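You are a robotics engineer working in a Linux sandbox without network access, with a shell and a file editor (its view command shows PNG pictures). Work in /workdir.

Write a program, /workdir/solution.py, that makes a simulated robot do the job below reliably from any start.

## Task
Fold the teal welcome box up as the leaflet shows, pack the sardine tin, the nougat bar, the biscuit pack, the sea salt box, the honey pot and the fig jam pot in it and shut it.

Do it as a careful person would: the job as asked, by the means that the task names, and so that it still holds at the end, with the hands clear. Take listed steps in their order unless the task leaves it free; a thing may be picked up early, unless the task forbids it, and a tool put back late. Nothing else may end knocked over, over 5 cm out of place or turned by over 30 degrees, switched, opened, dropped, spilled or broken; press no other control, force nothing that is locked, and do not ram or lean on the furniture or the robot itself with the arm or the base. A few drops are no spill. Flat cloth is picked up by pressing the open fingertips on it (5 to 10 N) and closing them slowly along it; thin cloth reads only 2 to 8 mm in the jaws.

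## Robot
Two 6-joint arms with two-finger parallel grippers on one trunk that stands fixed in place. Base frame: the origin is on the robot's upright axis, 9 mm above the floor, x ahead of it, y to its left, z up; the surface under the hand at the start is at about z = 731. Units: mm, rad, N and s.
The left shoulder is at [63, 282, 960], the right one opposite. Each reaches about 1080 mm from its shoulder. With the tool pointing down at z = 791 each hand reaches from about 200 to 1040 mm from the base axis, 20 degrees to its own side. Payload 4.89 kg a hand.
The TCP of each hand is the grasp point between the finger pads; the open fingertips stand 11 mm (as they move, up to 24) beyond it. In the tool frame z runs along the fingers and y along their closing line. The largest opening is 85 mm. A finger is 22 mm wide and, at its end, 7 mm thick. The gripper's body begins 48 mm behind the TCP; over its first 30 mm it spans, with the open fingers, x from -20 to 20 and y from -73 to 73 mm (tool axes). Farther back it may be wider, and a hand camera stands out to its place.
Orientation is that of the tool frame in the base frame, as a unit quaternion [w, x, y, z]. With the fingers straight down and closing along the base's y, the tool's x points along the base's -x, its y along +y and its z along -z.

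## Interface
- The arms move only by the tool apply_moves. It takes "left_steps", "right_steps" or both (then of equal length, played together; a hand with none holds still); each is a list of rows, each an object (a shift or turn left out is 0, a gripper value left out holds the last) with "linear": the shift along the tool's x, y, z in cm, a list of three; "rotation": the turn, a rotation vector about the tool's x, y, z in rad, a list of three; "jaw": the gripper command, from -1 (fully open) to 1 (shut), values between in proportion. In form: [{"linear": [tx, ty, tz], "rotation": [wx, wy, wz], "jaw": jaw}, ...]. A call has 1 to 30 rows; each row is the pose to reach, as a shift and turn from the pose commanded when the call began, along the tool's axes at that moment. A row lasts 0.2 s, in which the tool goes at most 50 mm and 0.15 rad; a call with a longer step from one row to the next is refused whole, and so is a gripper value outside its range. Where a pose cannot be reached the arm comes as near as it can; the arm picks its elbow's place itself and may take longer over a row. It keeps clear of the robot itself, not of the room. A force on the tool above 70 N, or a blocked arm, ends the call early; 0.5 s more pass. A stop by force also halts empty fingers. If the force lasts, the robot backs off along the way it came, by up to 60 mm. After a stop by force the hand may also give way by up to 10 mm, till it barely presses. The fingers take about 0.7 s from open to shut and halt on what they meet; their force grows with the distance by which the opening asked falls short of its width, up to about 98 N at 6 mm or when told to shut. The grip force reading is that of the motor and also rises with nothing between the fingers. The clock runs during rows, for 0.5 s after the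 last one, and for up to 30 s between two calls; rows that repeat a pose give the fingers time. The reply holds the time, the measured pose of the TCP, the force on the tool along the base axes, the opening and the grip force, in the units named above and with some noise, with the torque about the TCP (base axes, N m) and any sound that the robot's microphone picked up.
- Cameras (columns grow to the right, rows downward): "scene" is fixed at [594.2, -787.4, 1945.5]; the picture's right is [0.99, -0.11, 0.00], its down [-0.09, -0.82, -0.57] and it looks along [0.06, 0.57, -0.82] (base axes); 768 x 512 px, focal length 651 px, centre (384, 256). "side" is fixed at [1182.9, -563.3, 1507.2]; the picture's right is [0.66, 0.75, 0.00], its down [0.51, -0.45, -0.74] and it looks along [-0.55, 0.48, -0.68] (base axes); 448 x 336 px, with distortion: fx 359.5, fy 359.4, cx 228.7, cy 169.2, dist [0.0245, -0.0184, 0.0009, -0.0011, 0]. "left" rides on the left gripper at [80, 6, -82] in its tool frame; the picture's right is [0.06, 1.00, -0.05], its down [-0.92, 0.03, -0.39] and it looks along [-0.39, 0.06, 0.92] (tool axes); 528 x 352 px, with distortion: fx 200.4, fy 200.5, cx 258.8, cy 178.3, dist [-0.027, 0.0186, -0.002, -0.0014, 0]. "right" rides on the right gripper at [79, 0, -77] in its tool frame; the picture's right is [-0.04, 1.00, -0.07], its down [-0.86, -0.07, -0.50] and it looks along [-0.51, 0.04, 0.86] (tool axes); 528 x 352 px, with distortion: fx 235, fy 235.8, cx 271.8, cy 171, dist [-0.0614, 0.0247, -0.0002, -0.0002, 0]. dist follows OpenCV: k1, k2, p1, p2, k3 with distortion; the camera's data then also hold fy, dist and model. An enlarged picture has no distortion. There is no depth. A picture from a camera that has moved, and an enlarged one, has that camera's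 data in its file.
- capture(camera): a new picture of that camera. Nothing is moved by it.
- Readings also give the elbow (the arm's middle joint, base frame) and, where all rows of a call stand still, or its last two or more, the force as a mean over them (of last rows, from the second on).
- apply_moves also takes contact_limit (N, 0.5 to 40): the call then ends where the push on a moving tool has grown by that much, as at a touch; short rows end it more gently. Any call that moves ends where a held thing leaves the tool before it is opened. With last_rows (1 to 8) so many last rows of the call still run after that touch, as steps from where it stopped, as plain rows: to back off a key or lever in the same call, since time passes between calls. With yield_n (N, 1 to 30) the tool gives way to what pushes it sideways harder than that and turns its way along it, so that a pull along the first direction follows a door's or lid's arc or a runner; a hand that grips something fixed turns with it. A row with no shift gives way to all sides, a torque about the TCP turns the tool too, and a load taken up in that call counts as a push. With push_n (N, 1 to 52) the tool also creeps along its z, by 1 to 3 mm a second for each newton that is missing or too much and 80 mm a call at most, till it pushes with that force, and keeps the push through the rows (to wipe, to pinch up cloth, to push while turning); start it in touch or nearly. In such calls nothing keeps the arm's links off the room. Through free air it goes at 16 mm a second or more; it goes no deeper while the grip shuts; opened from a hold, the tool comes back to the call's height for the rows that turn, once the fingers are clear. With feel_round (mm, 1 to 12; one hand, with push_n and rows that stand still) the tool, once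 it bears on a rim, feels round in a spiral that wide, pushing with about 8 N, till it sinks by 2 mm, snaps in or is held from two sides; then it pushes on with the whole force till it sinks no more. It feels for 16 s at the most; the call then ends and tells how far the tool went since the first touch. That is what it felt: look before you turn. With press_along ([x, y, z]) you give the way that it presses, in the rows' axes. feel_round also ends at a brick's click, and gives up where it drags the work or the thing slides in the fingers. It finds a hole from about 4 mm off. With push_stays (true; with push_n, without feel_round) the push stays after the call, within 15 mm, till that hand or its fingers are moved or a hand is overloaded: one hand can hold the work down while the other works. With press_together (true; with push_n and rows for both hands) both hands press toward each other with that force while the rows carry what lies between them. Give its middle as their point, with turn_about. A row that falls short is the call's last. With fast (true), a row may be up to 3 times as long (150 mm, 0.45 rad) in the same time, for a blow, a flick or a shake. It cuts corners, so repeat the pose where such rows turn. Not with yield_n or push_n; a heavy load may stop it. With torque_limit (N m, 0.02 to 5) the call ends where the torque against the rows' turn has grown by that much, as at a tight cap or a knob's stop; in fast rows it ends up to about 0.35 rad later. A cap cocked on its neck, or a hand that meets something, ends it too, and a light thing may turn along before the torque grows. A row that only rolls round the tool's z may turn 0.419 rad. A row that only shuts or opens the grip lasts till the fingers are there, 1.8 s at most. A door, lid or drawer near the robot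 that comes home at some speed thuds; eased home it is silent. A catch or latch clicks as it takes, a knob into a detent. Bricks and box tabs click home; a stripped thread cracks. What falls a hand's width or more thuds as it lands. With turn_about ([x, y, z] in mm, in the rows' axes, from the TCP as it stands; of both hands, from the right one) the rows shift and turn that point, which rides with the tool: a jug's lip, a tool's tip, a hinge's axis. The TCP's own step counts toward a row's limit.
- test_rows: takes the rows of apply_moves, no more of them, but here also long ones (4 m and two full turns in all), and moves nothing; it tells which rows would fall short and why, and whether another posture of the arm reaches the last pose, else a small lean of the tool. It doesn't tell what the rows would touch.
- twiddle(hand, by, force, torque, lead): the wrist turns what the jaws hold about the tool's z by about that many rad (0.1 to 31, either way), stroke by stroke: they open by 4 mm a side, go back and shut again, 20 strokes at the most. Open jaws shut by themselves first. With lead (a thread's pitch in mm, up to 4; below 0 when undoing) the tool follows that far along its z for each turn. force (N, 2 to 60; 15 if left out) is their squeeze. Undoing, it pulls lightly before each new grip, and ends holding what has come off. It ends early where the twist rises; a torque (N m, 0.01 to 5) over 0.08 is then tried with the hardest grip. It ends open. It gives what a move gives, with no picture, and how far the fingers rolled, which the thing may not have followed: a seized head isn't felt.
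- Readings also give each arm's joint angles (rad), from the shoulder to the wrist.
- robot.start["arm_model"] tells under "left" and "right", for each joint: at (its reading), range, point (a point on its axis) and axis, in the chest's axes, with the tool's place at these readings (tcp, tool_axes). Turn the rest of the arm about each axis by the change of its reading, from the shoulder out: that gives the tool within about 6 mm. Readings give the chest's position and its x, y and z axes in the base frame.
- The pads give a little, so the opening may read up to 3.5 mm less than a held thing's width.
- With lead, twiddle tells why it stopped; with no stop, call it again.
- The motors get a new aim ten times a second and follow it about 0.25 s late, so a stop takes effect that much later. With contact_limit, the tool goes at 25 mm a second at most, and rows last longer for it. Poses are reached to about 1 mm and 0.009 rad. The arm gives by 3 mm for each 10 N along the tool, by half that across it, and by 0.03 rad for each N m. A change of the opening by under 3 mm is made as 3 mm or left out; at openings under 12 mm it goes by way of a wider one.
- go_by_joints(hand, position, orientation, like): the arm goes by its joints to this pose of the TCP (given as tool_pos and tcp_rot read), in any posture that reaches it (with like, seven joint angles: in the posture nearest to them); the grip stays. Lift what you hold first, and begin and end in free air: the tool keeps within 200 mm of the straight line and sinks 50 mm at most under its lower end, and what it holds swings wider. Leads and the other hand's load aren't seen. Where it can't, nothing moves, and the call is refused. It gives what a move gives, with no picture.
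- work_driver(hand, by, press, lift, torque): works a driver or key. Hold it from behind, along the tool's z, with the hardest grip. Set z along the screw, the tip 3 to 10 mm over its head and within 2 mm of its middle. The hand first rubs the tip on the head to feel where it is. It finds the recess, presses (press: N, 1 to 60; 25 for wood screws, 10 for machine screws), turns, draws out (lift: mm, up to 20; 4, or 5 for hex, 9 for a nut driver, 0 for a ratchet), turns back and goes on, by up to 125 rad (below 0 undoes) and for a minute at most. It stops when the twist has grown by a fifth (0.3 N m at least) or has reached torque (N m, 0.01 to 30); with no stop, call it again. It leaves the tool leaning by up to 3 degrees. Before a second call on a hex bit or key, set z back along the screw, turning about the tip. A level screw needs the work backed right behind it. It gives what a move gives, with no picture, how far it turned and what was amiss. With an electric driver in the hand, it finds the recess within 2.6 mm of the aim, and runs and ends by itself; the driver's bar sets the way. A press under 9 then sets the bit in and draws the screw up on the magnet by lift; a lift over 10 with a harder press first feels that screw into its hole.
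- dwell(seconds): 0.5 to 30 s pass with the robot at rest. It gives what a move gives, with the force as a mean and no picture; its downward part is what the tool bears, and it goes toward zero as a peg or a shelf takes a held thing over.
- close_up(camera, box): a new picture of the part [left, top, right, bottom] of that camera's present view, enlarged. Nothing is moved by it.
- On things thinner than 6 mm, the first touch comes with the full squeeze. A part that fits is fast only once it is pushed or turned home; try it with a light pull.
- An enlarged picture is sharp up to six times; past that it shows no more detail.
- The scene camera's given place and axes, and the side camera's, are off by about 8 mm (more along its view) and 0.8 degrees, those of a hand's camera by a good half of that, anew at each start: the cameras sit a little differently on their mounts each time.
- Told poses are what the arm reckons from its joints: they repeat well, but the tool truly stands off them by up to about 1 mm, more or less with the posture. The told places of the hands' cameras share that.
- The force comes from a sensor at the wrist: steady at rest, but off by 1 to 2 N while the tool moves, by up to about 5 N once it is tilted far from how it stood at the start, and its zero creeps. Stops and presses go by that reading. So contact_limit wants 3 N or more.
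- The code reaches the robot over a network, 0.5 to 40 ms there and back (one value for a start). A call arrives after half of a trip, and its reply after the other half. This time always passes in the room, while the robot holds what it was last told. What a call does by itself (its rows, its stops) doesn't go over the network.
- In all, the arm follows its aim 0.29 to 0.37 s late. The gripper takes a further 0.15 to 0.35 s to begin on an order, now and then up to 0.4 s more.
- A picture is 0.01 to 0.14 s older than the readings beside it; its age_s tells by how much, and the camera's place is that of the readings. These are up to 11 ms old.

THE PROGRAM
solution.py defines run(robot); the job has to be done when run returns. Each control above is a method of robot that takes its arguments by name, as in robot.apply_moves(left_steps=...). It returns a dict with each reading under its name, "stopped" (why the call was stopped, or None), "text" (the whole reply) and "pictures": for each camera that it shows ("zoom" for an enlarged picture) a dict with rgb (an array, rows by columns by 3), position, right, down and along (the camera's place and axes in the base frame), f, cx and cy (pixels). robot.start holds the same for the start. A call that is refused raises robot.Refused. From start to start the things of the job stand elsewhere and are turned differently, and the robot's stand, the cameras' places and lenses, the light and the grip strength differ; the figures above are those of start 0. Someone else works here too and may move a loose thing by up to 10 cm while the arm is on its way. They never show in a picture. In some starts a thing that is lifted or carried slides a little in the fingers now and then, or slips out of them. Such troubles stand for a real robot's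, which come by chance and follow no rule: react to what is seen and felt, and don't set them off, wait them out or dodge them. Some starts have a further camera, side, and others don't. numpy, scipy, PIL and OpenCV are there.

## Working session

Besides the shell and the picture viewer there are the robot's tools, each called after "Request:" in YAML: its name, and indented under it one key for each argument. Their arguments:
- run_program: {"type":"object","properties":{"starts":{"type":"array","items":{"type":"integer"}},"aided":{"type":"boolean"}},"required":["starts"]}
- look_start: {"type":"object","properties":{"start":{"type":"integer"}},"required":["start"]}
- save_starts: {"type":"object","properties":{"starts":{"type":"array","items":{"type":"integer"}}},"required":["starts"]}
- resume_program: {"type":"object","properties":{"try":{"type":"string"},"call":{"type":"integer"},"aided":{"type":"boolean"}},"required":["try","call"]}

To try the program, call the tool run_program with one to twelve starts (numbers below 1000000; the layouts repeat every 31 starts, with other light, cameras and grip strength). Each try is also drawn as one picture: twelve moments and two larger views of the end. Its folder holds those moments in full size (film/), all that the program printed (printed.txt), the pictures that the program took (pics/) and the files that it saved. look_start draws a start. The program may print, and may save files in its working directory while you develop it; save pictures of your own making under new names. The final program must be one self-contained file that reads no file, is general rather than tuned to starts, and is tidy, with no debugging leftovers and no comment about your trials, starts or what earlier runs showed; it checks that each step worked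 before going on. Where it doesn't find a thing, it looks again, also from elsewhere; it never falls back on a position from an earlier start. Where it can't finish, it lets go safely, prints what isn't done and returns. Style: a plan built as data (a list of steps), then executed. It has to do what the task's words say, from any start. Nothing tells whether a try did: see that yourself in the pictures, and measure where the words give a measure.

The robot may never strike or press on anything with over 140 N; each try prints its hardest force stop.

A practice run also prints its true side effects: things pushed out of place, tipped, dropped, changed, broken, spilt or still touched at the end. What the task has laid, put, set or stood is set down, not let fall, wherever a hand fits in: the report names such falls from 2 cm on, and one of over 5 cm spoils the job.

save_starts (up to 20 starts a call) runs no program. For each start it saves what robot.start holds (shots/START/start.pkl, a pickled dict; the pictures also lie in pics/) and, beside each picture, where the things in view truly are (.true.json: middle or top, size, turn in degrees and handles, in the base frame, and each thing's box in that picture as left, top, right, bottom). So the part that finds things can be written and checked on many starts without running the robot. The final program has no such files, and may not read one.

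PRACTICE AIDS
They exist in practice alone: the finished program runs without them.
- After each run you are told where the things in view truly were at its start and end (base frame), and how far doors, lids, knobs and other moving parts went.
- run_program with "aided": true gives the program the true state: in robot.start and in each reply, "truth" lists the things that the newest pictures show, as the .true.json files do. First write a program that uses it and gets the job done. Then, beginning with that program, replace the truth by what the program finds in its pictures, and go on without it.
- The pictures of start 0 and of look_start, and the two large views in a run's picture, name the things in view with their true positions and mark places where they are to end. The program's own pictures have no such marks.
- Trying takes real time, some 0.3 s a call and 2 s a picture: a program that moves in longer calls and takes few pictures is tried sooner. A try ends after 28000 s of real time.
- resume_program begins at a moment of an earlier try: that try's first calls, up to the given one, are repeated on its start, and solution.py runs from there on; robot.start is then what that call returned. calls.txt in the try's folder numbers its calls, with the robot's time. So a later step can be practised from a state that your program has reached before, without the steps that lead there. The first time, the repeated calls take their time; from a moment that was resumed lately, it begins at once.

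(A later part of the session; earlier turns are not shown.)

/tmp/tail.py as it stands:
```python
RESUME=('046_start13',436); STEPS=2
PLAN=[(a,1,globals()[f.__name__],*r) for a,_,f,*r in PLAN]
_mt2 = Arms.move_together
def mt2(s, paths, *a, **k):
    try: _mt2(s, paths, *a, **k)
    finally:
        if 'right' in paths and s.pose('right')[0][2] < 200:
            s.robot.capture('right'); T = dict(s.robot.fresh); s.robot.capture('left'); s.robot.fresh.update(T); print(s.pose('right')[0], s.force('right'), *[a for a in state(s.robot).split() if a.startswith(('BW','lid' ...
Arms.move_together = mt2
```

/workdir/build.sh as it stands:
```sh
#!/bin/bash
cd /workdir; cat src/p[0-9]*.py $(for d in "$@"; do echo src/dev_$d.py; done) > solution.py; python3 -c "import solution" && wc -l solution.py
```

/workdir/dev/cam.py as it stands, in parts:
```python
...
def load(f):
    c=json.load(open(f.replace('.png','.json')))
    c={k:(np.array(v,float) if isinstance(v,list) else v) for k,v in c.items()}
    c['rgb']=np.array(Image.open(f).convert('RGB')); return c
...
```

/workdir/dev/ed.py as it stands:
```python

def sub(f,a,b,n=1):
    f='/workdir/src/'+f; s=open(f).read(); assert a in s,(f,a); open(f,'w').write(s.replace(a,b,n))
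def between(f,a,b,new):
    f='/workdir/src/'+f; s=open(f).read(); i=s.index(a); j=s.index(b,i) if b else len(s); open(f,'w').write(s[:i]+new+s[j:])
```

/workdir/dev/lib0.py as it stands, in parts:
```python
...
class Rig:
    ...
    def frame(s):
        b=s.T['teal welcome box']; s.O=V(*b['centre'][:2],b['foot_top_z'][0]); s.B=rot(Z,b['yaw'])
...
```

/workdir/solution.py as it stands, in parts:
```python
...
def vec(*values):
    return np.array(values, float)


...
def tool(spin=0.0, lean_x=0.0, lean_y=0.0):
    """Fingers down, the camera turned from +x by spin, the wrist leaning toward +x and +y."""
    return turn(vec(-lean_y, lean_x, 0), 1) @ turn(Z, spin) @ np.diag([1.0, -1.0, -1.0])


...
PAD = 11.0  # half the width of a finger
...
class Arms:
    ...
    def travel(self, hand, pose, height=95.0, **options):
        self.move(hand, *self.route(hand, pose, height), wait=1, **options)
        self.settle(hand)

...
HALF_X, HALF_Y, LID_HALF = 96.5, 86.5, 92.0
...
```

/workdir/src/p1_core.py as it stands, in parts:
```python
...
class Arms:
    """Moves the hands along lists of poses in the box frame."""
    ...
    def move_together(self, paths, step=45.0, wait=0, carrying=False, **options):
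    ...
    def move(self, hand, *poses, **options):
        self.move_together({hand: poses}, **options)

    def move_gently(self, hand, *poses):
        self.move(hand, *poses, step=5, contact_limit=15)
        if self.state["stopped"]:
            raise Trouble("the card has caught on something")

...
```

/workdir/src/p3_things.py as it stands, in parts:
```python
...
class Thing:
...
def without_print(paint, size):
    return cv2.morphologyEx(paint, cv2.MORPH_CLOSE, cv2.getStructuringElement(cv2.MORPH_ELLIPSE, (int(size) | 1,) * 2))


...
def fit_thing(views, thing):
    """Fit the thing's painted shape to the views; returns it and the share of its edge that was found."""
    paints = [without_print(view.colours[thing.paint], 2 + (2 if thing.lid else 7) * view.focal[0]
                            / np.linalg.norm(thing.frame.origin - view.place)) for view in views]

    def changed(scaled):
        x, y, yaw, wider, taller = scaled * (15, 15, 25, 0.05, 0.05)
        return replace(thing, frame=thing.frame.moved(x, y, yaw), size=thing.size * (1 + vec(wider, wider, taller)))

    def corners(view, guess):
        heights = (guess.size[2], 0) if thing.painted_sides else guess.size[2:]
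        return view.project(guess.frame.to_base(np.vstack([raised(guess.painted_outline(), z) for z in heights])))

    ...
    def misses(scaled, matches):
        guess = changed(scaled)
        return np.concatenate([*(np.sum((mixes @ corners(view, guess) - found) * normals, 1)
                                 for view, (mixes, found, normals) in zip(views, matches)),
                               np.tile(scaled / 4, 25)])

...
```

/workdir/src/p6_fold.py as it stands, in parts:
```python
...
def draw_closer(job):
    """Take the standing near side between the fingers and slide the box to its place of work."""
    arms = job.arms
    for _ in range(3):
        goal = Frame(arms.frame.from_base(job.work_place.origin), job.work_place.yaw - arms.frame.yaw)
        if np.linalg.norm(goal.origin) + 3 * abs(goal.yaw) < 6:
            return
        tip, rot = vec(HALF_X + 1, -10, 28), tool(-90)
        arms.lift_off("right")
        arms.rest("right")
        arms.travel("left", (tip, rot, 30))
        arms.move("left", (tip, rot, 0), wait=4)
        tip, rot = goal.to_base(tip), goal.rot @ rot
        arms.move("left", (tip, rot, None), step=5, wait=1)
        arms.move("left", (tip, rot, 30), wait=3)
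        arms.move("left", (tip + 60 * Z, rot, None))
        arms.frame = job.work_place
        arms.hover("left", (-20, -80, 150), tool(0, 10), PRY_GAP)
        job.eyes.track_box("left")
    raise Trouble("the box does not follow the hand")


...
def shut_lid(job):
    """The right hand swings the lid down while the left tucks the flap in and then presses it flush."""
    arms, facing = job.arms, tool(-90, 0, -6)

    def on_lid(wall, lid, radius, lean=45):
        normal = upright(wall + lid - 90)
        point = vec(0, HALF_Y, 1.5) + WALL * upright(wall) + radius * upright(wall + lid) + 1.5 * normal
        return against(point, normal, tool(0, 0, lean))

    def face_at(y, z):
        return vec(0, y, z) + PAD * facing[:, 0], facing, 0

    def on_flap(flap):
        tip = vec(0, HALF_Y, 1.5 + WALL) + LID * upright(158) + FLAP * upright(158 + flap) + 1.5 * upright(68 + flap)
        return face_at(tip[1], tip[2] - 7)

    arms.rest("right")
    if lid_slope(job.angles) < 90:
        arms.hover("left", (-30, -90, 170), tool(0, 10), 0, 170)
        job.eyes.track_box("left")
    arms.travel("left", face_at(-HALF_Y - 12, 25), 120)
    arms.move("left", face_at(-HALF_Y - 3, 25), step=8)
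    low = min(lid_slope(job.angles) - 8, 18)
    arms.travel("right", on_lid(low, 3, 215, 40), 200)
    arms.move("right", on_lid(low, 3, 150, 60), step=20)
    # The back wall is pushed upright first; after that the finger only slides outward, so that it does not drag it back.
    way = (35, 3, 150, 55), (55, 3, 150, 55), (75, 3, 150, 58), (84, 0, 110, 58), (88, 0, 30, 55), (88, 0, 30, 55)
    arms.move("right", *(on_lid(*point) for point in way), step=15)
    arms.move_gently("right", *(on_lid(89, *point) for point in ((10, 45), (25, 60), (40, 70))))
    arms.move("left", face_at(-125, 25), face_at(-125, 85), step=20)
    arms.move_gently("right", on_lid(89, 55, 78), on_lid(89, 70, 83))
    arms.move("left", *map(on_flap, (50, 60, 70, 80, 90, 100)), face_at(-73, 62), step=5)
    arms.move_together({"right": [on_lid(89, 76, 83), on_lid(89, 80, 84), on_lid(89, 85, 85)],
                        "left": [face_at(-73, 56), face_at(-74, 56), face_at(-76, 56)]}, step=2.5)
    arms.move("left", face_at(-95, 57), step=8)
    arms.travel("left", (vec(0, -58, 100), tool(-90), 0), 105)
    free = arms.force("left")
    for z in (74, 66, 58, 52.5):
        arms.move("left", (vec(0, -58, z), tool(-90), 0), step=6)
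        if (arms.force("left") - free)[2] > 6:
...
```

View /workdir/runs/053_start13/film.png

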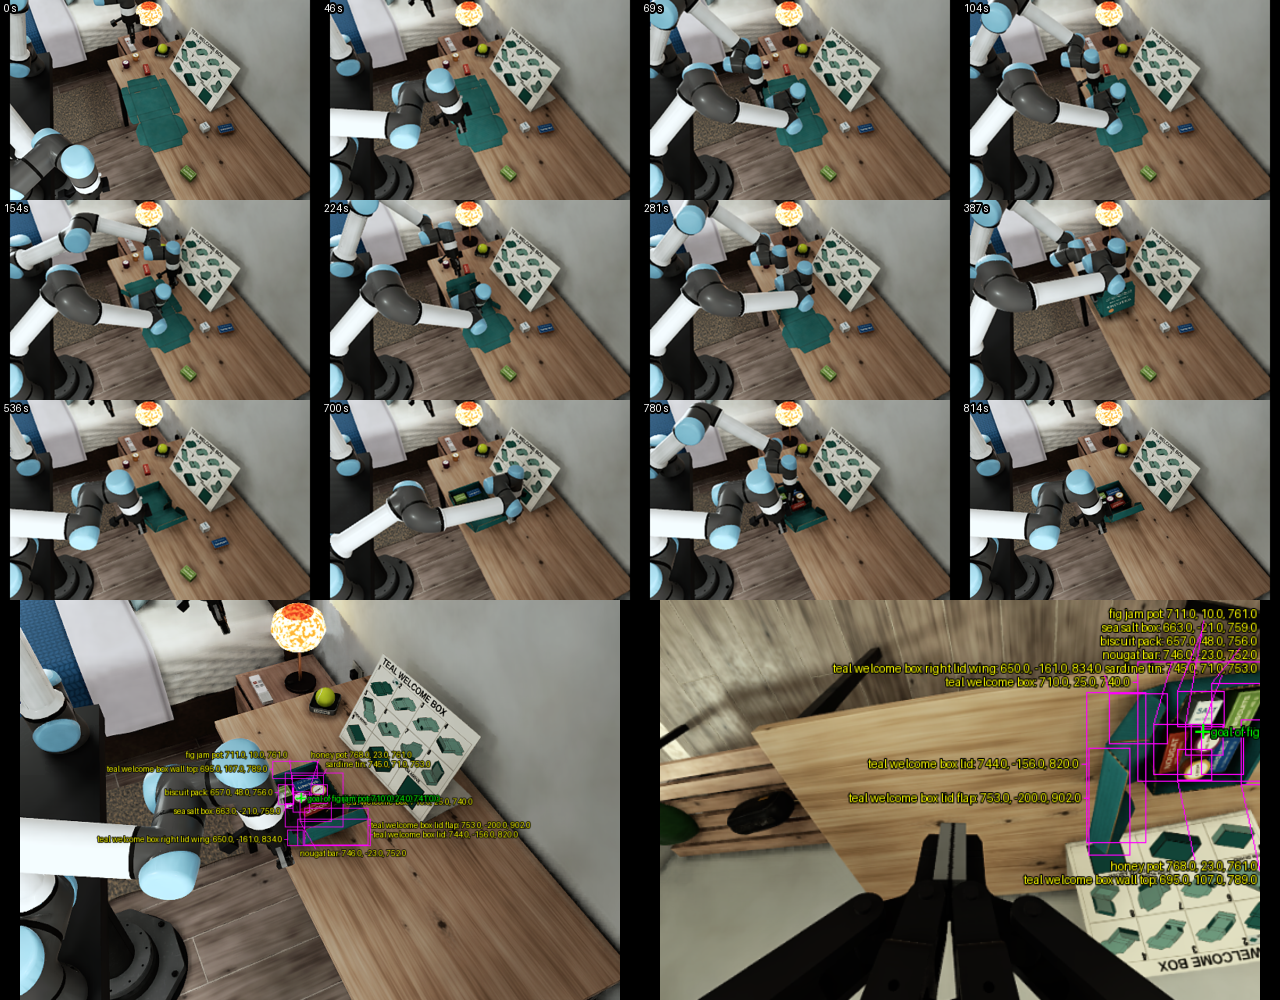

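```bash
cd /workdir && grep -v "^  c" runs/046_start13/full.txt | grep -v STEP | cut -c1-200 | sed -n 8,18p; grep "STEP raise_back" -A32 runs/046_start13/full.txt | sed 's/FW.. WT.. IW.. //; s/FS.. FFE..//; s/NS.. NFE..//' | cut -c1-150
```

```text
c109 t222 raise_front  FW=43/41 WT=46/39 | FW41 WT39 IW2 FS87 FBE-31 NS88 NBE-33 e-0,-1,0
c116 t253 roll_front   | FW89 WT95 IW85 FS90 FFE90 NS90 NFE90 e-0,0,0
c135 t284 far back ear FBE=82/80 | FW90 WT95 IW85 FS90 FFE90 FBE80 NS90 NFE90 e-1,0,0
c151 t296 near back ear NBE=82/79 | FW90 WT95 IW85 FS90 FFE90 NS90 NFE90 NBE79 e-1,0,0
c157 t319 raise_back  BW=1/? lid=13/? | FW90 WT94 IW85 FS90 FFE90 FBE80 NS90 NFE90 e-1,0,0
c165 t344 take_lid   | FW90 WT84 IW95 lid29 FFE90 NS89 NFE90 e0,-0,0
c177 t379 far wing farW=84/84 farW=90/90 | BW58 lid31 FS89 FBE87 farW90 NBE87 e0,-0,0
c191 t398 near wing nearW=88/85 | WT84 IW95 BW58 lid32 farW90 NS89 nearW85 e0,-0,0
c199 t430 fold_flap  BW=13/? lid=21/? flap=59/58 | FW89 WT84 IW95 flap58 FS89 FFE90 NS89 NFE90 e-1,0,-0
c217 t595 pack sardine tin  | [-40 -37   3] y0 t0 e-2,-1,0
c330 t627 pack nougat bar  | [-24  60   3] y0 t0 e-2,-1,0
STEP raise_back  after call 157
  c158 t300 r [ -2.1 357.8   7.6] e [-1.3 -0.4 -0.4] F [ 0.1  0.7 -0.1] w26.0
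  c159 t302 r [ -1.1 351.8   0.6] e [-0.2  3.6  1.6] F [0.6 7.4 2.3] w26.0
  c160 t305 r [ -0.5 351.1   8.4] e [0.2 2.9 0.1] F [ 0.5  8.7 -1.2] w26.0
  c162 t315 r [  0.2 356.8  70.1] e [0.2 0.2 0.4] F [-0.5  0.8 -0.2] w26.0
  c163 t319 r [ -0.4 330.2 230.4] e [-0.4  0.2  0.4] F [ 0.1  1.  -0.6] w85.2
c157 t319 raise_back  BW=1/? lid=13/? |  FBE80  e-1,0,0
STEP take_lid  after call 165
  c166 t323 r [  0.  289.1 141.4] e [ 0.   0.  -0.3] F [0.  0.7 0.2] w85.2
  c167 t326 r [  0.2 219.6 134.5] e [ 0.2  0.2 -0.1] F [-0.8  2.2  0.3] w36.0
  c168 t329 r [ -0.1 234.8 121.7] e [-0.1  4.9 -0.2] F [1.  8.8 0. ] w4.1
  c170 t337 r [ -0.1  95.2 206.5] e [-0.1  1.5 -0.2] F [ 0.   4.1 -9.5] w3.2
  c171 t338 r [  0.2 101.5 204.5] e [0.2 0.8 0.2] F [-1.   0.7 -9.8] w3.2
  c172 t339 r [  0.1 101.3 200.9] e [ 0.1  0.9 -0.4] F [ 2.2  2.1 -9.3] w3.2
  c173 t340 r [  0.1 100.9 199. ] e [0.1 0.6 0.6] F [-1.4  2.4 -6.4] w3.2
  c174 t341 r [  0.1 101.  198.9] e [0.1 1.  3.5] F [ 0.6  2.7 -2.8] w3.2
  c175 t342 r [  0.3 111.9 193.6] e [ 0.3 -0.6  1.7] F [ 0.  -0.9 -2.2] w2.7
  c176 t344 l [  3.2 -41.5  81.2] e [  4.   -0.8 -24.1] F [ 0.2  1.2 -0.2] w0.0
c165 t344 take_lid   | lid29 FFE90  e0,-0,0
STEP fold_wing far wing after call 177
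  c178 t348 l [-137.5   42.6  205.4] e [-0.5  0.1  0.3] F [ 0.9  1.9 -0.3] w0.0
  c179 t350 l [-132.   146.8  209.5] e [ 0.  -0.7  0.4] F [ 0.6  1.7 -0.2] w0.0
  c180 t354 l [-115.9   82.8  153.4] e [-1.9 -1.8  0.3] F [-3.   2.1  1.7] w0.0
  c182 t364 l [-126.3   42.7  195.2] e [0.7 0.1 0. ] F [ 0.6  1.6 -0.3] w0.0
  c183 t365 l [-146.7    5.6  194.5] e [ 0.3  0.1 -0.6] F [ 0.6  1.3 -0.5] w0.0
  c185 t367 l [-136.8   42.8  205.4] e [0.2 0.3 0.3] F [ 0.2  1.6 -0.5] w0.0
  c186 t368 l [-120.5  104.9  155.6] e [-0.2  0.2  0.5] F [0.4 1.5 0.2] w0.0
  c188 t378 l [-126.7   43.   195.8] e [0.3 0.4 0.6] F [ 0.7  1.4 -0.3] w0.0
  c189 t379 l [-147.3    5.3  195.3] e [-0.3 -0.3  0.1] F [ 0.5  1.7 -0.3] w0.0
c177 t379 far wing farW=84/84 farW=90/90 | BW58 lid31 FS89 FBE87 farW90 NBE87 e0,-0,0
STEP fold_wing near wing after call 191
  c192 t382 l [137.6  42.2 204.6] e [ 0.6 -0.3 -0.6] F [ 0.6  1.4 -0.3] w0.0
  c193 t383 l [132.4 147.4 209.6] e [ 0.4 -0.2  0.5] F [0.7 1.6 0.1] w0.0
```

```bash
cd /workdir && cat > /tmp/e1.py <<'EOF'
exec(open('/workdir/dev/ed.py').read())
F='p6_fold.py'
between(F, '''    # The back wall is pushed upright first;''', '''    arms.move("left", *map(on_flap''',
'''    # The wings pass the ears only if the back wall stands upright: push at its top, then go on over the lid's crease.
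    way = (35, 3, 150), (55, 3, 150), (75, 3, 150), (35, 52, 15), (50, 40, 10), (70, 20, 8), (80, 10, 8)
    arms.move("right", *(on_lid(*point, 55) for point in way), step=15)
    arms.move_gently("right", *(on_lid(89, *point) for point in ((0, 8, 55), (20, 14), (40, 22), (55, 32), (62, 48))))
    arms.move("left", face_at(-125, 25), face_at(-125, 85), step=20)
    arms.move_gently("right", on_lid(89, 68, 68), on_lid(89, 70, 83))
''')
sub('p1_core.py','contact_limit=15','contact_limit=25')
EOF
python3 /tmp/e1.py; cat >> /tmp/tail.py <<'EOF'
def mv(s, hand, *poses, **k):
    for p in ([[p] for p in poses] if hand == 'right' and k.get('step', 45) <= 15 else [poses]): s.move_together({hand: p}, **k)
Arms.move = mv
EOF
./build.sh log b x && cat /tmp/tail.py >> solution.py
```

```text
1915 solution.py
```

Request:
resume_program:
  try: "046_start13"
  call: 436
  aided: true

```text
start 13: the program ran to its end; ended at 837 s after 62 calls; force stops 1, the hardest at 73 N; side effects: none; picture: runs/054_start13/film.png
truly, at the start (base frame, mm): teal welcome box middle [711.0, 33.0, 740.0], turned -177.0 degrees; sardine tin middle [1054.0, -274.0, 750.0], turned 179.0 degrees; teal welcome box inside top [712.0, 31.0, 741.0], turned -177.0 degrees; nougat bar middle [750.0, 278.0, 749.0], turned 88.0 degrees; biscuit pack middle [780.0, -466.0, 753.0], turned 120.0 degrees; sea salt box middle [948.0, -241.0, 756.0], turned -77.0 degrees; honey pot middle [706.0, 401.0, 758.0], turned 107.0 degrees; fig jam pot middle [630.0, 349.0, 758.0], turned -138.0 degrees; teal welcome box inner wall middle [702.0, 199.0, 740.0], turned to -0.0 degrees (shut 90.0, open 0.0); teal welcome box wall top middle [704.0, 172.0, 740.0], turned to -0.0 degrees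 (shut 90.0, open 0.0); teal welcome box front wall middle [705.0, 144.0, 740.0], turned to -0.0 degrees (shut 90.0, open 0.0); teal welcome box right front ear middle [584.0, 139.0, 740.0], turned to -0.0 degrees (shut 90.0, open 0.0); teal welcome box left front ear middle [826.0, 152.0, 740.0], turned to -0.0 degrees (shut 90.0, open 0.0); teal welcome box right side middle [590.0, 26.0, 740.0], turned to -0.0 degrees (shut 90.0, open 0.0); tennis ball middle [895.0, 422.0, 775.0], turned -29.0 degrees; teal welcome box left side middle [832.0, 40.0, 740.0], turned to 0.0 degrees (shut 90.0, open 0.0)
truly, at the end (base frame, mm): teal welcome box middle [709.0, 54.0, 740.0], turned -170.0 degrees; sardine tin middle [747.0, 86.0, 753.0], turned -170.0 degrees; nougat bar middle [746.0, -7.0, 752.0], turned -167.0 degrees; biscuit pack middle [658.0, 66.0, 756.0], turned -170.0 degrees; sea salt box middle [662.0, 1.0, 759.0], turned 95.0 degrees; honey pot middle [768.0, 39.0, 761.0], turned 26.0 degrees; fig jam pot middle [710.0, 26.0, 761.0], turned -157.0 degrees; teal welcome box lid flap middle [729.0, -60.0, 945.0], turned to 76.4 degrees (shut 90.0, open 0.0); teal welcome box right lid wing middle [636.0, -70.0, 862.0], turned to 85.2 degrees (shut 90.0, open 0.0); teal welcome box wall top middle [694.0, 136.0, 789.0], turned to 83.7 degrees (shut 90.0, open 0.0); teal welcome box lid middle [731.0, -72.0, 857.0], turned to 37.4 degrees (shut 90.0, open 0.0); teal welcome box front wall middle [694.0, 139.0, 764.0], turned to 89.4 degrees (shut 90.0, open 0.0); teal welcome box inner wall middle [695.0, 132.0, 765.0], turned to 95.4 degrees (shut 90.0, open 0.0)
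truly, parts that move: teal welcome box inner wall turns from 90 (shut) to 0 (open) degrees: -0 at the start, -0 to 95.4 on the way, 95.4 at the end; teal welcome box wall top turns from 90 (shut) to 0 (open) degrees: -0 at the start, -0 to 83.7 on the way, 83.7 at the end; teal welcome box front wall turns from 90 (shut) to 0 (open) degrees: -0 at the start, -0 to 90.5 on the way, 89.4 at the end; teal welcome box right front ear turns from 90 (shut) to 0 (open) degrees: -0 at the start, -0 to 89.8 on the way, 89.8 at the end; teal welcome box left front ear turns from 90 (shut) to 0 (open) degrees: -0 at the start, -0 to -0 on the way, -0 at the end; teal welcome box right side turns from 90 (shut) to 0 (open) degrees: -0 at the start, -0 to 88.8 on the way, 88.8 at the end; teal welcome box left side turns from 90 (shut) to 0 (open) degrees: 0 at the start, 0 to 88.8 on the way, 88.6 at the end; teal welcome box left back ear turns from 90 (shut) to 0 (open) degrees: 80.3 at the start, 80.3 to 97.3 on the way, 89.2 at the end
[  0.4 339.3  80. ] [0.2 1.2 0.6] lid15 flap58 e-2,-2,-0
[ -0.4 275.2  55.6] [0.2 1.2 0.1] lid15 flap58 e-2,-2,-0
[  0.5 248.7 107.2] [-0.2  1.4 -0.4] lid22 flap58 e-2,-2,-0
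[  0.4 198.2 154.9] [ 0.3  2.3 -0.6] lid43 flap58 e-2,-2,-0
[  1.3 135.1 185.3] [-0.   2.1  0.3] lid61 flap58 e-2,-2,-0
[  0.7 133.6  37. ] [-0.2  2.4  1.2] BW40 lid31 e-2,-1,-0
[  1.4 124.5  41.3] [0.9 3.1 0.6] BW48 lid31 e-1,1,-0
[  0.8 109.9  48.1] [-0.2  4.3  1.5] BW64 lid31 e-1,2,-0
[  0.8 101.9  50.9] [-0.3  3.9  1.1] BW72 lid31 e-1,2,-0
[ 0.6 93.7 52.4] [0.4 4.1 3.9] BW81 lid31 e-1,2,-0
[ 1.2 90.2 58.2] [-0.   3.7  0.1] BW83 lid32 e-1,2,-0
[ 1.6 77.2 66.4] [0.2 3.4 0.3] BW90 lid34 e-1,2,-0
[ 0.7 63.1 75.3] [-0.1 11.8  1.5] BW91 lid40 e-2,4,-0
[-0.5 51.8 82. ] [ 0.9 25.4  3.7] BW91 lid40 e-1,8,-0
[ 1.4 20.8 83.8] [0.1 3.3 1. ] BW90 lid47 flap54 e-1,31,-0
[ 1.3  5.3 86.8] [-0.3  4.   1.1] BW90 lid50 flap54 e-2,40,-0
[ 0.6  3.3 85.8] [12.  20.1 42.2] BW91 lid50 flap133 e-1,40,-0
c436 t833 shut_lid   | FW89 WT84 IW95 BW85 lid72 flap128 FBE89 NBE89 e1,38,1
Stopped: stopped in row 6 (right hand): the force on the tool passed its limit at 73 N (the readings are from after the stop); the commanded pose is now the measured one. Not done: shut the lid; leave the box clear of the table's edge.
```

```bash
cd /workdir && cat dev/show.py && python3 - <<'EOF'
import pickle,cv2,numpy as np
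d=pickle.load(open('runs/054_start13/log.pkl','rb'))
for i,s in enumerate(d['shots']):
    T=s['T']; f=lambda n:('%.0f'%T['teal welcome box '+n]['now']) if 'teal welcome box '+n in s['fresh'] else '-'
    if 20<i<36: print(i,s['camera'],*[n+'='+f(n) for n in ('back wall','lid','left lid wing','right lid wing','left side','right side','left back ear','right back ear')])
EOF
```

```text
import sys; sys.path.insert(0,'/workdir/dev')
from off import *
# usage: show.py dir tagprefix[,tagprefix] [cols] [max]
ims=[]
for d in sys.argv[1].split(','):
    L=pickle.load(open(f'/workdir/runs/{d}/log.pkl','rb'))['shots']
    sel=[(i,h) for i,h in enumerate(L) if h['tag'].startswith(tuple(sys.argv[2].split(','))) or str(i) in sys.argv[2].split(',')]
    if len(sys.argv)>4: sel=eval('sel[%s]'%sys.argv[4])
    for i,h in sel:
        im=cv2.imdecode(h['pic']['rgb'],1)
        if h['camera']=='scene':
            p=dict(h['pic']); p['rgb']=im; v=View('scene',p,[],h['errors']['scene']); c=v.project(Frame(*h['frame']).to_base((0,50,50))).astype(int)
            c=np.clip(c,(132,88),(768-132,512-88)); im=cv2.resize(im[c[1]-88:c[1]+88,c[0]-132:c[0]+132],(528,352),interpolation=cv2.INTER_CUBIC)
        im=cv2.resize(im,(444,296),interpolation=cv2.INTER_AREA); cv2.putText(im,'%d %s'%(i,h['tag']),(3,14),0,.5,(255,255,0)); ims.append(im)
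        print(i,h['camera'],h['tag'],' '.join('%s%.0f'%(''.join(w[0] for w in n.split()[3:]).upper(),h['T'][n]['now']) for n in h['fresh'] if 'now' in h['T'][n]), 'BOX' if 'teal welcome box' in h['fresh'] else '')
save(ims,int(sys.argv[3]) if len(sys.argv)>3 else 3)
21 right back wall=83 lid=32 left lid wing=90 right lid wing=- left side=- right side=- left back ear=89 right back ear=89
22 left back wall=83 lid=32 left lid wing=90 right lid wing=- left side=- right side=- left back ear=89 right back ear=89
23 right back wall=90 lid=34 left lid wing=90 right lid wing=- left side=- right side=- left back ear=90 right back ear=90
24 left back wall=90 lid=34 left lid wing=90 right lid wing=- left side=- right side=- left back ear=90 right back ear=90
25 right back wall=91 lid=40 left lid wing=90 right lid wing=85 left side=- right side=- left back ear=90 right back ear=90
26 left back wall=91 lid=40 left lid wing=90 right lid wing=85 left side=- right side=- left back ear=90 right back ear=90
27 right back wall=91 lid=40 left lid wing=90 right lid wing=85 left side=- right side=- left back ear=97 right back ear=99
28 left back wall=91 lid=40 left lid wing=90 right lid wing=85 left side=- right side=- left back ear=97 right back ear=99
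29 right back wall=90 lid=47 left lid wing=90 right lid wing=- left side=- right side=- left back ear=90 right back ear=90
30 left back wall=90 lid=47 left lid wing=90 right lid wing=- left side=- right side=- left back ear=90 right back ear=90
31 right back wall=90 lid=50 left lid wing=- right lid wing=- left side=- right side=- left back ear=90 right back ear=90
32 left back wall=90 lid=50 left lid wing=- right lid wing=- left side=- right side=- left back ear=90 right back ear=90
33 right back wall=91 lid=50 left lid wing=- right lid wing=- left side=- right side=- left back ear=90 right back ear=90
34 left back wall=91 lid=50 left lid wing=- right lid wing=- left side=- right side=- left back ear=90 right back ear=90
35 scene back wall=85 lid=72 left lid wing=- right lid wing=- left side=- right side=- left back ear=89 right back ear=89
```

```bash
cd /workdir && python3 - <<'EOF'
import pickle,cv2,numpy as np
d=pickle.load(open('runs/054_start13/log.pkl','rb'))
ims=[cv2.imdecode(d['shots'][i]['pic']['rgb'],1)[...,::-1] for i in (27,28,31,32)]
ims=[np.clip(255*(im/255.)**0.6,0,255).astype(np.uint8) for im in ims]
im=np.vstack([np.hstack(ims[:2]),np.hstack(ims[2:])]); cv2.imwrite('pics/a.png',cv2.resize(im,None,fx=1.3,fy=1.3,interpolation=cv2.INTER_CUBIC))
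EOF
```

```text
(no output)
```

View /workdir/pics/a.png

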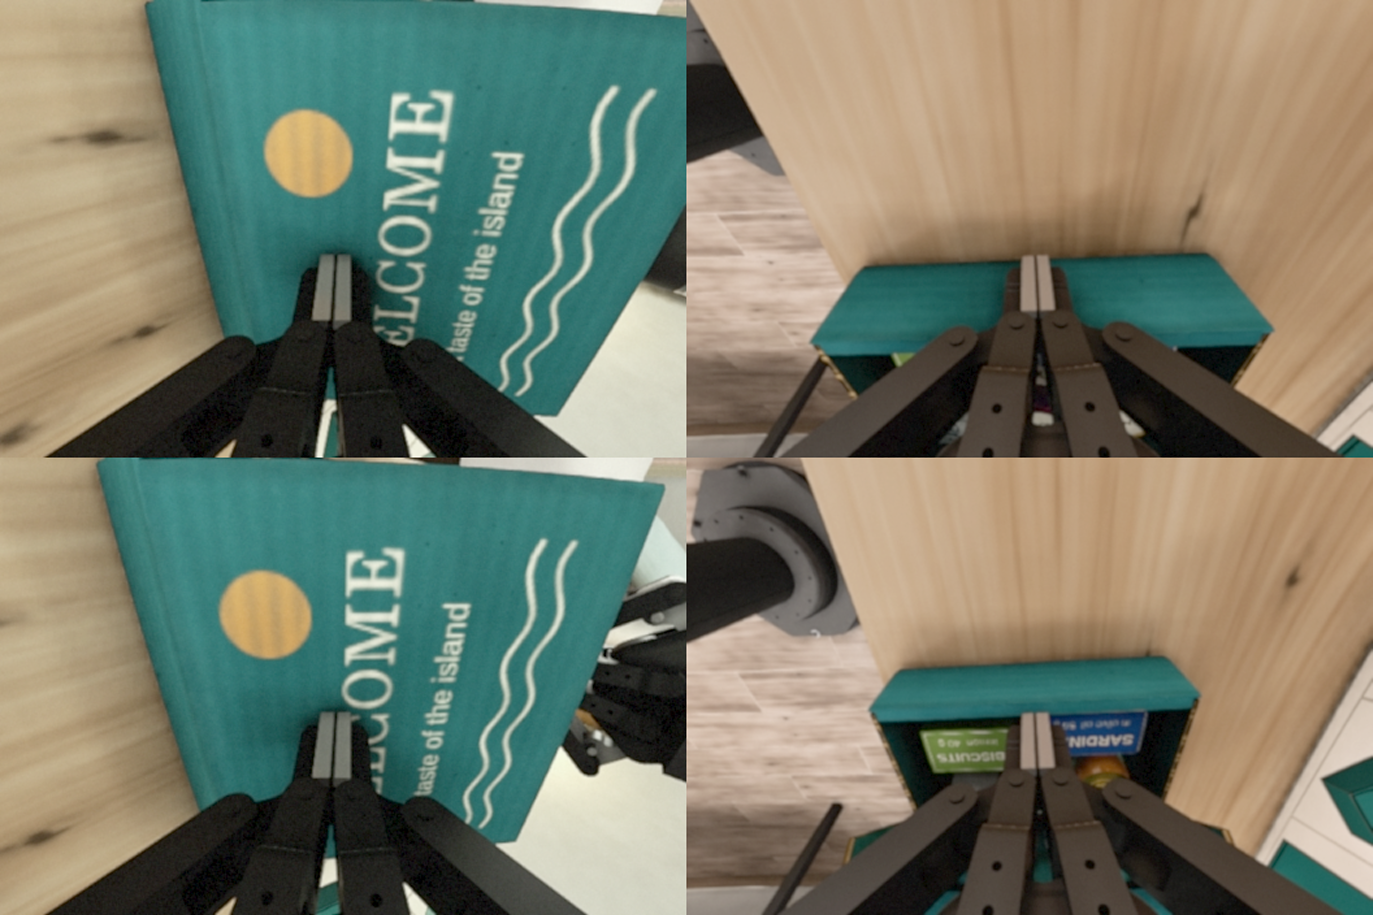

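```bash
cd /workdir && cat > /tmp/e1.py <<'EOF'
exec(open('/workdir/dev/ed.py').read())
F='p6_fold.py'
sub(F,'''    arms, facing = job.arms, tool(-90, 0, -6)
''','''    arms = job.arms
''')
sub(F,'''    def face_at(y, z):
        return vec(0, y, z) + PAD * facing[:, 0], facing, 0
''','''    def face_at(y, z, lean=6):
        rot = tool(-90, 0, -lean)
        return vec(0, y, z) + PAD * rot[:, 0], rot, 0
''')
sub(F,'''    arms.travel("left", face_at(-HALF_Y - 12, 25), 120)
    arms.move("left", face_at(-HALF_Y - 3, 25), step=8)
''','''    arms.travel("left", face_at(-HALF_Y - 12, 33, 30), 120)
    arms.move("left", face_at(-HALF_Y - 1, 33, 30), step=6)
''')
between(F, '''    arms.move_gently("right", *(on_lid(89, *point) for point in ((0, 8, 55)''', '''    arms.move("left", *map(on_flap''',
'''    way = (0, 8, 55), (20, 14), (40, 22), (55, 32), (62, 48), (68, 68), (70, 83)
    arms.move_gently("right", *(on_lid(89, *point) for point in way))
    arms.move("left", face_at(-125, 33, 30), face_at(-125, 85), step=20)
''')
EOF
python3 /tmp/e1.py; ./build.sh log b x && cat /tmp/tail.py >> solution.py
```

```text
1916 solution.py
```

Request:
resume_program:
  try: "046_start13"
  call: 436
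  aided: true

```text
start 13: the program ran to its end; ended at 850 s after 73 calls; force stops 0; side effects: none; picture: runs/055_start13/film.png
truly, at the start (base frame, mm): teal welcome box middle [711.0, 33.0, 740.0], turned -177.0 degrees; sardine tin middle [1054.0, -274.0, 750.0], turned 179.0 degrees; teal welcome box inside top [712.0, 31.0, 741.0], turned -177.0 degrees; nougat bar middle [750.0, 278.0, 749.0], turned 88.0 degrees; biscuit pack middle [780.0, -466.0, 753.0], turned 120.0 degrees; sea salt box middle [948.0, -241.0, 756.0], turned -77.0 degrees; honey pot middle [706.0, 401.0, 758.0], turned 107.0 degrees; fig jam pot middle [630.0, 349.0, 758.0], turned -138.0 degrees; teal welcome box inner wall middle [702.0, 199.0, 740.0], turned to -0.0 degrees (shut 90.0, open 0.0); teal welcome box wall top middle [704.0, 172.0, 740.0], turned to -0.0 degrees (shut 90.0, open 0.0); teal welcome box front wall middle [705.0, 144.0, 740.0], turned to -0.0 degrees (shut 90.0, open 0.0); teal welcome box right front ear middle [584.0, 139.0, 740.0], turned to -0.0 degrees (shut 90.0, open 0.0); teal welcome box left front ear middle [826.0, 152.0, 740.0], turned to -0.0 degrees (shut 90.0, open 0.0); teal welcome box right side middle [590.0, 26.0, 740.0], turned to -0.0 degrees (shut 90.0, open 0.0); tennis ball middle [895.0, 422.0, 775.0], turned -29.0 degrees; teal welcome box left side middle [832.0, 40.0, 740.0], turned to 0.0 degrees (shut 90.0, open 0.0)
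truly, at the end (base frame, mm): teal welcome box middle [711.0, 22.0, 740.0], turned -169.0 degrees; sardine tin middle [745.0, 67.0, 753.0], turned -169.0 degrees; teal welcome box inside top [711.0, 20.0, 741.0], turned -169.0 degrees; nougat bar middle [747.0, -32.0, 752.0], turned -169.0 degrees; biscuit pack middle [658.0, 45.0, 756.0], turned -169.0 degrees; sea salt box middle [664.0, -25.0, 759.0], turned 96.0 degrees; honey pot middle [769.0, 17.0, 761.0], turned 28.0 degrees; fig jam pot middle [711.0, 5.0, 761.0], turned -157.0 degrees; teal welcome box wall top middle [695.0, 104.0, 789.0], turned to 83.7 degrees (shut 90.0, open 0.0)
truly, parts that move: teal welcome box inner wall turns from 90 (shut) to 0 (open) degrees: -0 at the start, -0 to 95.4 on the way, 95.4 at the end; teal welcome box wall top turns from 90 (shut) to 0 (open) degrees: -0 at the start, -0 to 83.7 on the way, 83.7 at the end; teal welcome box front wall turns from 90 (shut) to 0 (open) degrees: -0 at the start, -0 to 89.5 on the way, 89.4 at the end; teal welcome box right front ear turns from 90 (shut) to 0 (open) degrees: -0 at the start, -0 to 89.8 on the way, 89.6 at the end; teal welcome box left front ear turns from 90 (shut) to 0 (open) degrees: -0 at the start, -0 to -0 on the way, -0 at the end; teal welcome box right side turns from 90 (shut) to 0 (open) degrees: -0 at the start, -0 to 89.1 on the way, 89.1 at the end; teal welcome box left side turns from 90 (shut) to 0 (open) degrees: 0 at the start, 0 to 89.1 on the way, 89.1 at the end; teal welcome box left back ear turns from 90 (shut) to 0 (open) degrees: 80.3 at the start, 80.3 to 90.1 on the way, 90 at the end
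[  0.5 339.2  80.1] [-0.   0.8  0.6] lid15 flap58 e-2,-2,-0
[  0.5 275.3  55.4] [0.4 1.1 0.5] lid15 flap58 e-2,-2,-0
[  0.3 248.6 106.9] [-0.4  1.   0.1] lid22 flap58 e-2,-2,-0
[  0.7 198.6 155.1] [ 0.   1.8 -0.6] lid43 flap58 e-2,-2,-0
[  0.7 135.7 185.7] [0.4 1.9 0.7] lid60 flap58 e-2,-2,-0
[  0.3 133.7  36.6] [0.  2.3 0.8] BW40 lid30 e-2,-1,-0
[  0.9 124.7  41.9] [-0.3  3.4  0.9] BW49 lid30 e-2,-1,-0
[  1.  109.9  48.4] [-1.   3.4  0.4] BW66 lid30 e-1,-0,-0
[  0.9 101.4  51. ] [0.8 3.9 0.7] BW75 lid30 e-1,-0,-0
[ 0.9 94.1 52. ] [-0.2  4.   2.1] BW83 lid30 e-1,-0,-0
[ 0.8 90.  58.8] [-0.7  3.3  0.4] BW85 lid32 e-1,-0,-0
[ 0.8 77.5 66.7] [0.2 3.  0.1] BW90 lid36 e-1,-0,-0
[ 0.7 60.4 74.8] [-0.3  5.6  1.4] BW90 lid49 e-1,-0,-0
[ 1.1 42.5 80.8] [-0.5  3.3  1.2] BW90 lid58 flap58 e-1,-0,-0
[ 1.2 20.8 84.1] [-0.5  2.8  1. ] BW90 lid65 flap58 e-1,-0,-0
[ 1.   5.7 87.1] [0.  2.9 0.9] BW90 lid67 flap58 e-1,-0,-0
[ 0.6 -2.9 67.9] [0.  4.5 4.4] BW90 lid81 flap96 e-1,-0,-0
[  2.2  86.4 136.2] [ 0.2  1.  -0.1] lid90 flap90 e-1,-0,-0
c436 t846 shut_lid  lid=98/90 flap=90/90 | FW89 WT84 IW95 lid90 flap90 NS89 NFE90 nearW88 e-1,-0,-0
c507 t846 push_back   | FW89 WT84 IW95 lid90 flap90 NS89 NFE90 nearW88 e-1,-0,-0
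The box is folded, packed and shut.
```

```bash
cd /workdir && cat dev/t8.py dev/t5.py dev/t3.py dev/off.py dev/dry.sh | cut -c1-260
```

```text
import sys; sys.path.insert(0,'/workdir/dev')
from off import *
def job_for(d,i):
    R=Replay(d); h=R.shots[i]
    sts=sorted((int(f.split('st')[-1][:-4]),f) for f in glob.glob(f'/workdir/runs/{d}/st*.pkl'))
    D=[x for x in (pickle.load(open(f,'rb')) for _,f in sts) if x['tag']==h['tag']][0]
    j=Job(R); j.arms=R.arms; j.eyes=R.eyes; j.angles=R.angles; j.table_points=D['job']['table_points']; j.table_outline=D['job']['table_outline']
    j.things={n:replace(THINGS[n],size=t[0],frame=Frame(*t[1:])) for n,t in D['things'].items()}
    return R,j
def look(R,j,i):
    j.eyes.look=lambda c:R.view(i); return j.look(R.shots[i]['camera'])
if __name__=='__main__':
  ims=[]
  for a in sys.argv[1:]:
    d,i=a.split(':'); i=int(i); R,j=job_for(d,i); h=R.shots[i]; name=h['tag'][5:]; v=look(R,j,i); t=h['T'][name]
    p=vec(*t['centre'][:2],t['foot_top_z'][0]); p[2]=j.arms.frame.origin[2]+(3 if p[2]>j.arms.frame.origin[2]+1.8 else 0); g=grid_around(p,180,180)
    sc,_=likeness(v,THINGS[name],g); th,s=locate([v],THINGS[name],g,unclaimed(j,name,g))
    f,sh=fit_thing([v],replace(THINGS[name],frame=Frame(p,t['yaw'])))
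    print(a,name,t['size'],'like %.2f sure %.2f'%(np.nanmax(sc[57:64,57:64]),s),th.frame and th.frame.origin-p,'truthfit share %.2f free %.2f'%(sh,stands_free(v,f)),f.size)
    c=v.project(p+15*Z).astype(int); c=np.clip(c,60,(468,292))
    for im in (v.rgb,v.colours[th.paint]*255,v.colours['ground']*255): ims.append(cv2.resize(im[c[1]-60:c[1]+60,c[0]-60:c[0]+60],(360,360),interpolation=cv2.INTER_NEAREST))
  save(ims,3)
__name__='x'; exec(open('/workdir/dev/t3.py').read())
C=pickle.load(open('dev/cal.pkl','rb')); ims=[]; good=[]
for n in range(40):
    A=Arms(Fake(n)); E=Eyes(A,dict.fromkeys(PANELS,0.0)); E.errors=C[n][2]; F=Frame(*C[n][:2]); V=[E.look(c) for c in('left','right','scene')]; T=truth(n)
    G=grid_around(vec(820,-50,F.origin[2]),420,800)
    for v in V: v.colours=colour_maps(v,ring(F))
    for k in THINGS:
        if k not in T: continue
        t,s=locate(V,THINGS[k],G); e=err(t,T[k])
        if e[0]>18 or s<.25:
            print(n,k,'%.2f %.0f'%(s,e[0]))
            for p in (vec(*T[k]['centre']),t.frame.origin+20*Z if t.frame else F.origin):
                for v in V: ims.append(cv2.resize(cv2.getRectSubPix(v.rgb,(56,56),tuple(np.clip(v.project(p),-99,999))),None,fx=2,fy=2))
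        else: good.append(s)
print(np.percentile(good,[5,25,50,90])*100); save(ims,12)
exec(open('/workdir/dev/off.py').read())
def ring(F): 
    p,n=rim_points(rectangle(-146,60,-190,339),15); return F.to_base(raised(np.vstack([p+20*n,p+35*n]),0))
def err(t,T):
    per=1 if t.lid else 90 if 'salt' in t.name else 180
    if t.frame is None: return 999,0,0
    return np.hypot(*(t.frame.origin[:2]-T['centre'][:2])),wrap(t.frame.yaw-T['yaw'],per),(t.size-T['size'])[1:]
if __name__=='__main__':
  for d in sys.argv[1:]:
    R=Replay(d); V=[R.view(i,-1) for i in range(3)]; F=R.arms.frame; tp=ring(F); G=grid_around(vec(820,-50,F.origin[2]),420,800)
    for v in V: v.colours=colour_maps(v,tp)
    for i,h in enumerate(R.shots):
        if h['tag'] in THINGS:
            T=h['T'][h['tag']]; t,s=locate(V,THINGS[h['tag']],G)
            v=R.view(i); v.colours=colour_maps(v,tp); t2,s2=locate([v],THINGS[t.name],grid_around(vec(*T['centre'][:2],F.origin[2]),150,150))
            print(d[9:],t.name[:4],'%.2f'%s,'%.1f %.0f %s'%err(t,T),'| %.2f'%s2,'%.1f %.0f %s'%err(t2,T))
import sys,pickle,time,glob,numpy as np,cv2
sys.path[:0]=['/workdir','/workdir/dev']
from tools_truth import truth
from PIL import Image
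np.set_printoptions(precision=1,suppress=True,linewidth=200)
for f in sorted(glob.glob('/workdir/src/p[0-9]*.py')): exec(compile(open(f).read(),f,'exec'))
class Fake:
    def __init__(s,n): s.start=pickle.load(open(f'/workdir/shots/{n}/start.pkl','rb'))
    def capture(s,camera): return s.start
def true_frame(T):
    b=T['teal welcome box']; return Frame(vec(*b['centre'][:2],b['foot_top_z'][0]),b['yaw'])
def save(ims,cols,f='/workdir/pics/a.png'):
    ims=[np.clip(i,0,255).astype(np.uint8) for i in ims]; h=max(i.shape[0] for i in ims); w=max(i.shape[1] for i in ims)
    M=np.zeros((h*-(-len(ims)//cols),w*cols,3),np.uint8)
    for n,i in enumerate(ims): M[n//cols*h:n//cols*h+i.shape[0],n%cols*w:n%cols*w+i.shape[1]]=i if i.ndim==3 else i[...,None]
    Image.fromarray(M).save(f)
class Replay:
    def __init__(s,d):
        s.L=pickle.load(open(f'/workdir/runs/{d}/log.pkl','rb')); s.start=s.L['start']; s.shots=s.L['shots']
        if 'arm_model' not in s.start: s.start['arm_model']=Fake(0).start['arm_model']
        s.arms=Arms(s); s.angles=dict.fromkeys(PANELS,0.0); s.eyes=Eyes(s.arms,s.angles)
    def view(s,i,like=None):
        h=s.shots[i]; k=s.shots[like] if like is not None else h
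        s.arms.state=h['state']; s.arms.frame=Frame(*k['frame']); s.angles.update(h['angles']); s.eyes.errors=dict(k['errors'])
        s.arms.gap={a:s.arms.width(a) for a in HANDS}
        p=dict(h['pic']); p['rgb']=cv2.imdecode(p['rgb'],1); return View(h['camera'],p,s.arms.solids(),k['errors'][h['camera']])
cd /workdir; export OMP_NUM_THREADS=1; python3 dev/dry.py $(seq 0 15) > /tmp/d1.txt 2>&1 & python3 dev/dry.py $(seq 16 30) > /tmp/d2.txt 2>&1; wait; cat /tmp/d1.txt /tmp/d2.txt
```

```bash
cd /workdir && cat > /tmp/e1.py <<'EOF'
exec(open('/workdir/dev/ed.py').read())
F='p3_things.py'
between(F,'''    paints = [without_print(''','''    def changed''','''    scales = [view.focal[0] / np.linalg.norm(thing.frame.origin - view.place) for view in views]
    paints = [without_print(view.colours[thing.paint], 2 + (2 if thing.lid else 7) * scale)
              for view, scale in zip(views, scales)]

''')
sub(F,'''        return np.concatenate([*(np.sum((mixes @ corners(view, guess) - found) * normals, 1)
                                 for view, (mixes, found, normals) in zip(views, matches)),''',
'''        return np.concatenate([*(np.sum((mixes @ corners(view, guess) - found) * normals, 1) / max(1, 1.6 * scale)
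                                 for view, scale, (mixes, found, normals) in zip(views, scales, matches)),''')
EOF
python3 /tmp/e1.py; python3 dev/t8.py 046_start13:51 046_start0:61; time python3 dev/t5.py
```

```text
046_start13:51 sardine tin [83.0, 49.0, 23.0] like 0.91 sure 0.60 [0.  0.5 0. ] truthfit share 0.79 free 1.00 [80.4 47.5 21.9]
046_start0:61 nougat bar [78.0, 31.0, 22.0] like 0.86 sure 0.17 [ 1.5 -1.7  0. ] truthfit share 0.35 free 1.00 [75.  30.1 20. ]
[51.  69.  77.7 90.3]Traceback (most recent call last):
  File "/workdir/dev/t5.py", line 15, in <module>
    print(np.percentile(good,[5,25,50,90])*100); save(ims,12)
                                                 ~~~~^^^^^^^^
  File "<string>", line 13, in save
ValueError: max() iterable argument is empty

real	1m35.001s
user	1m35.295s
sys	0m0.862s
```

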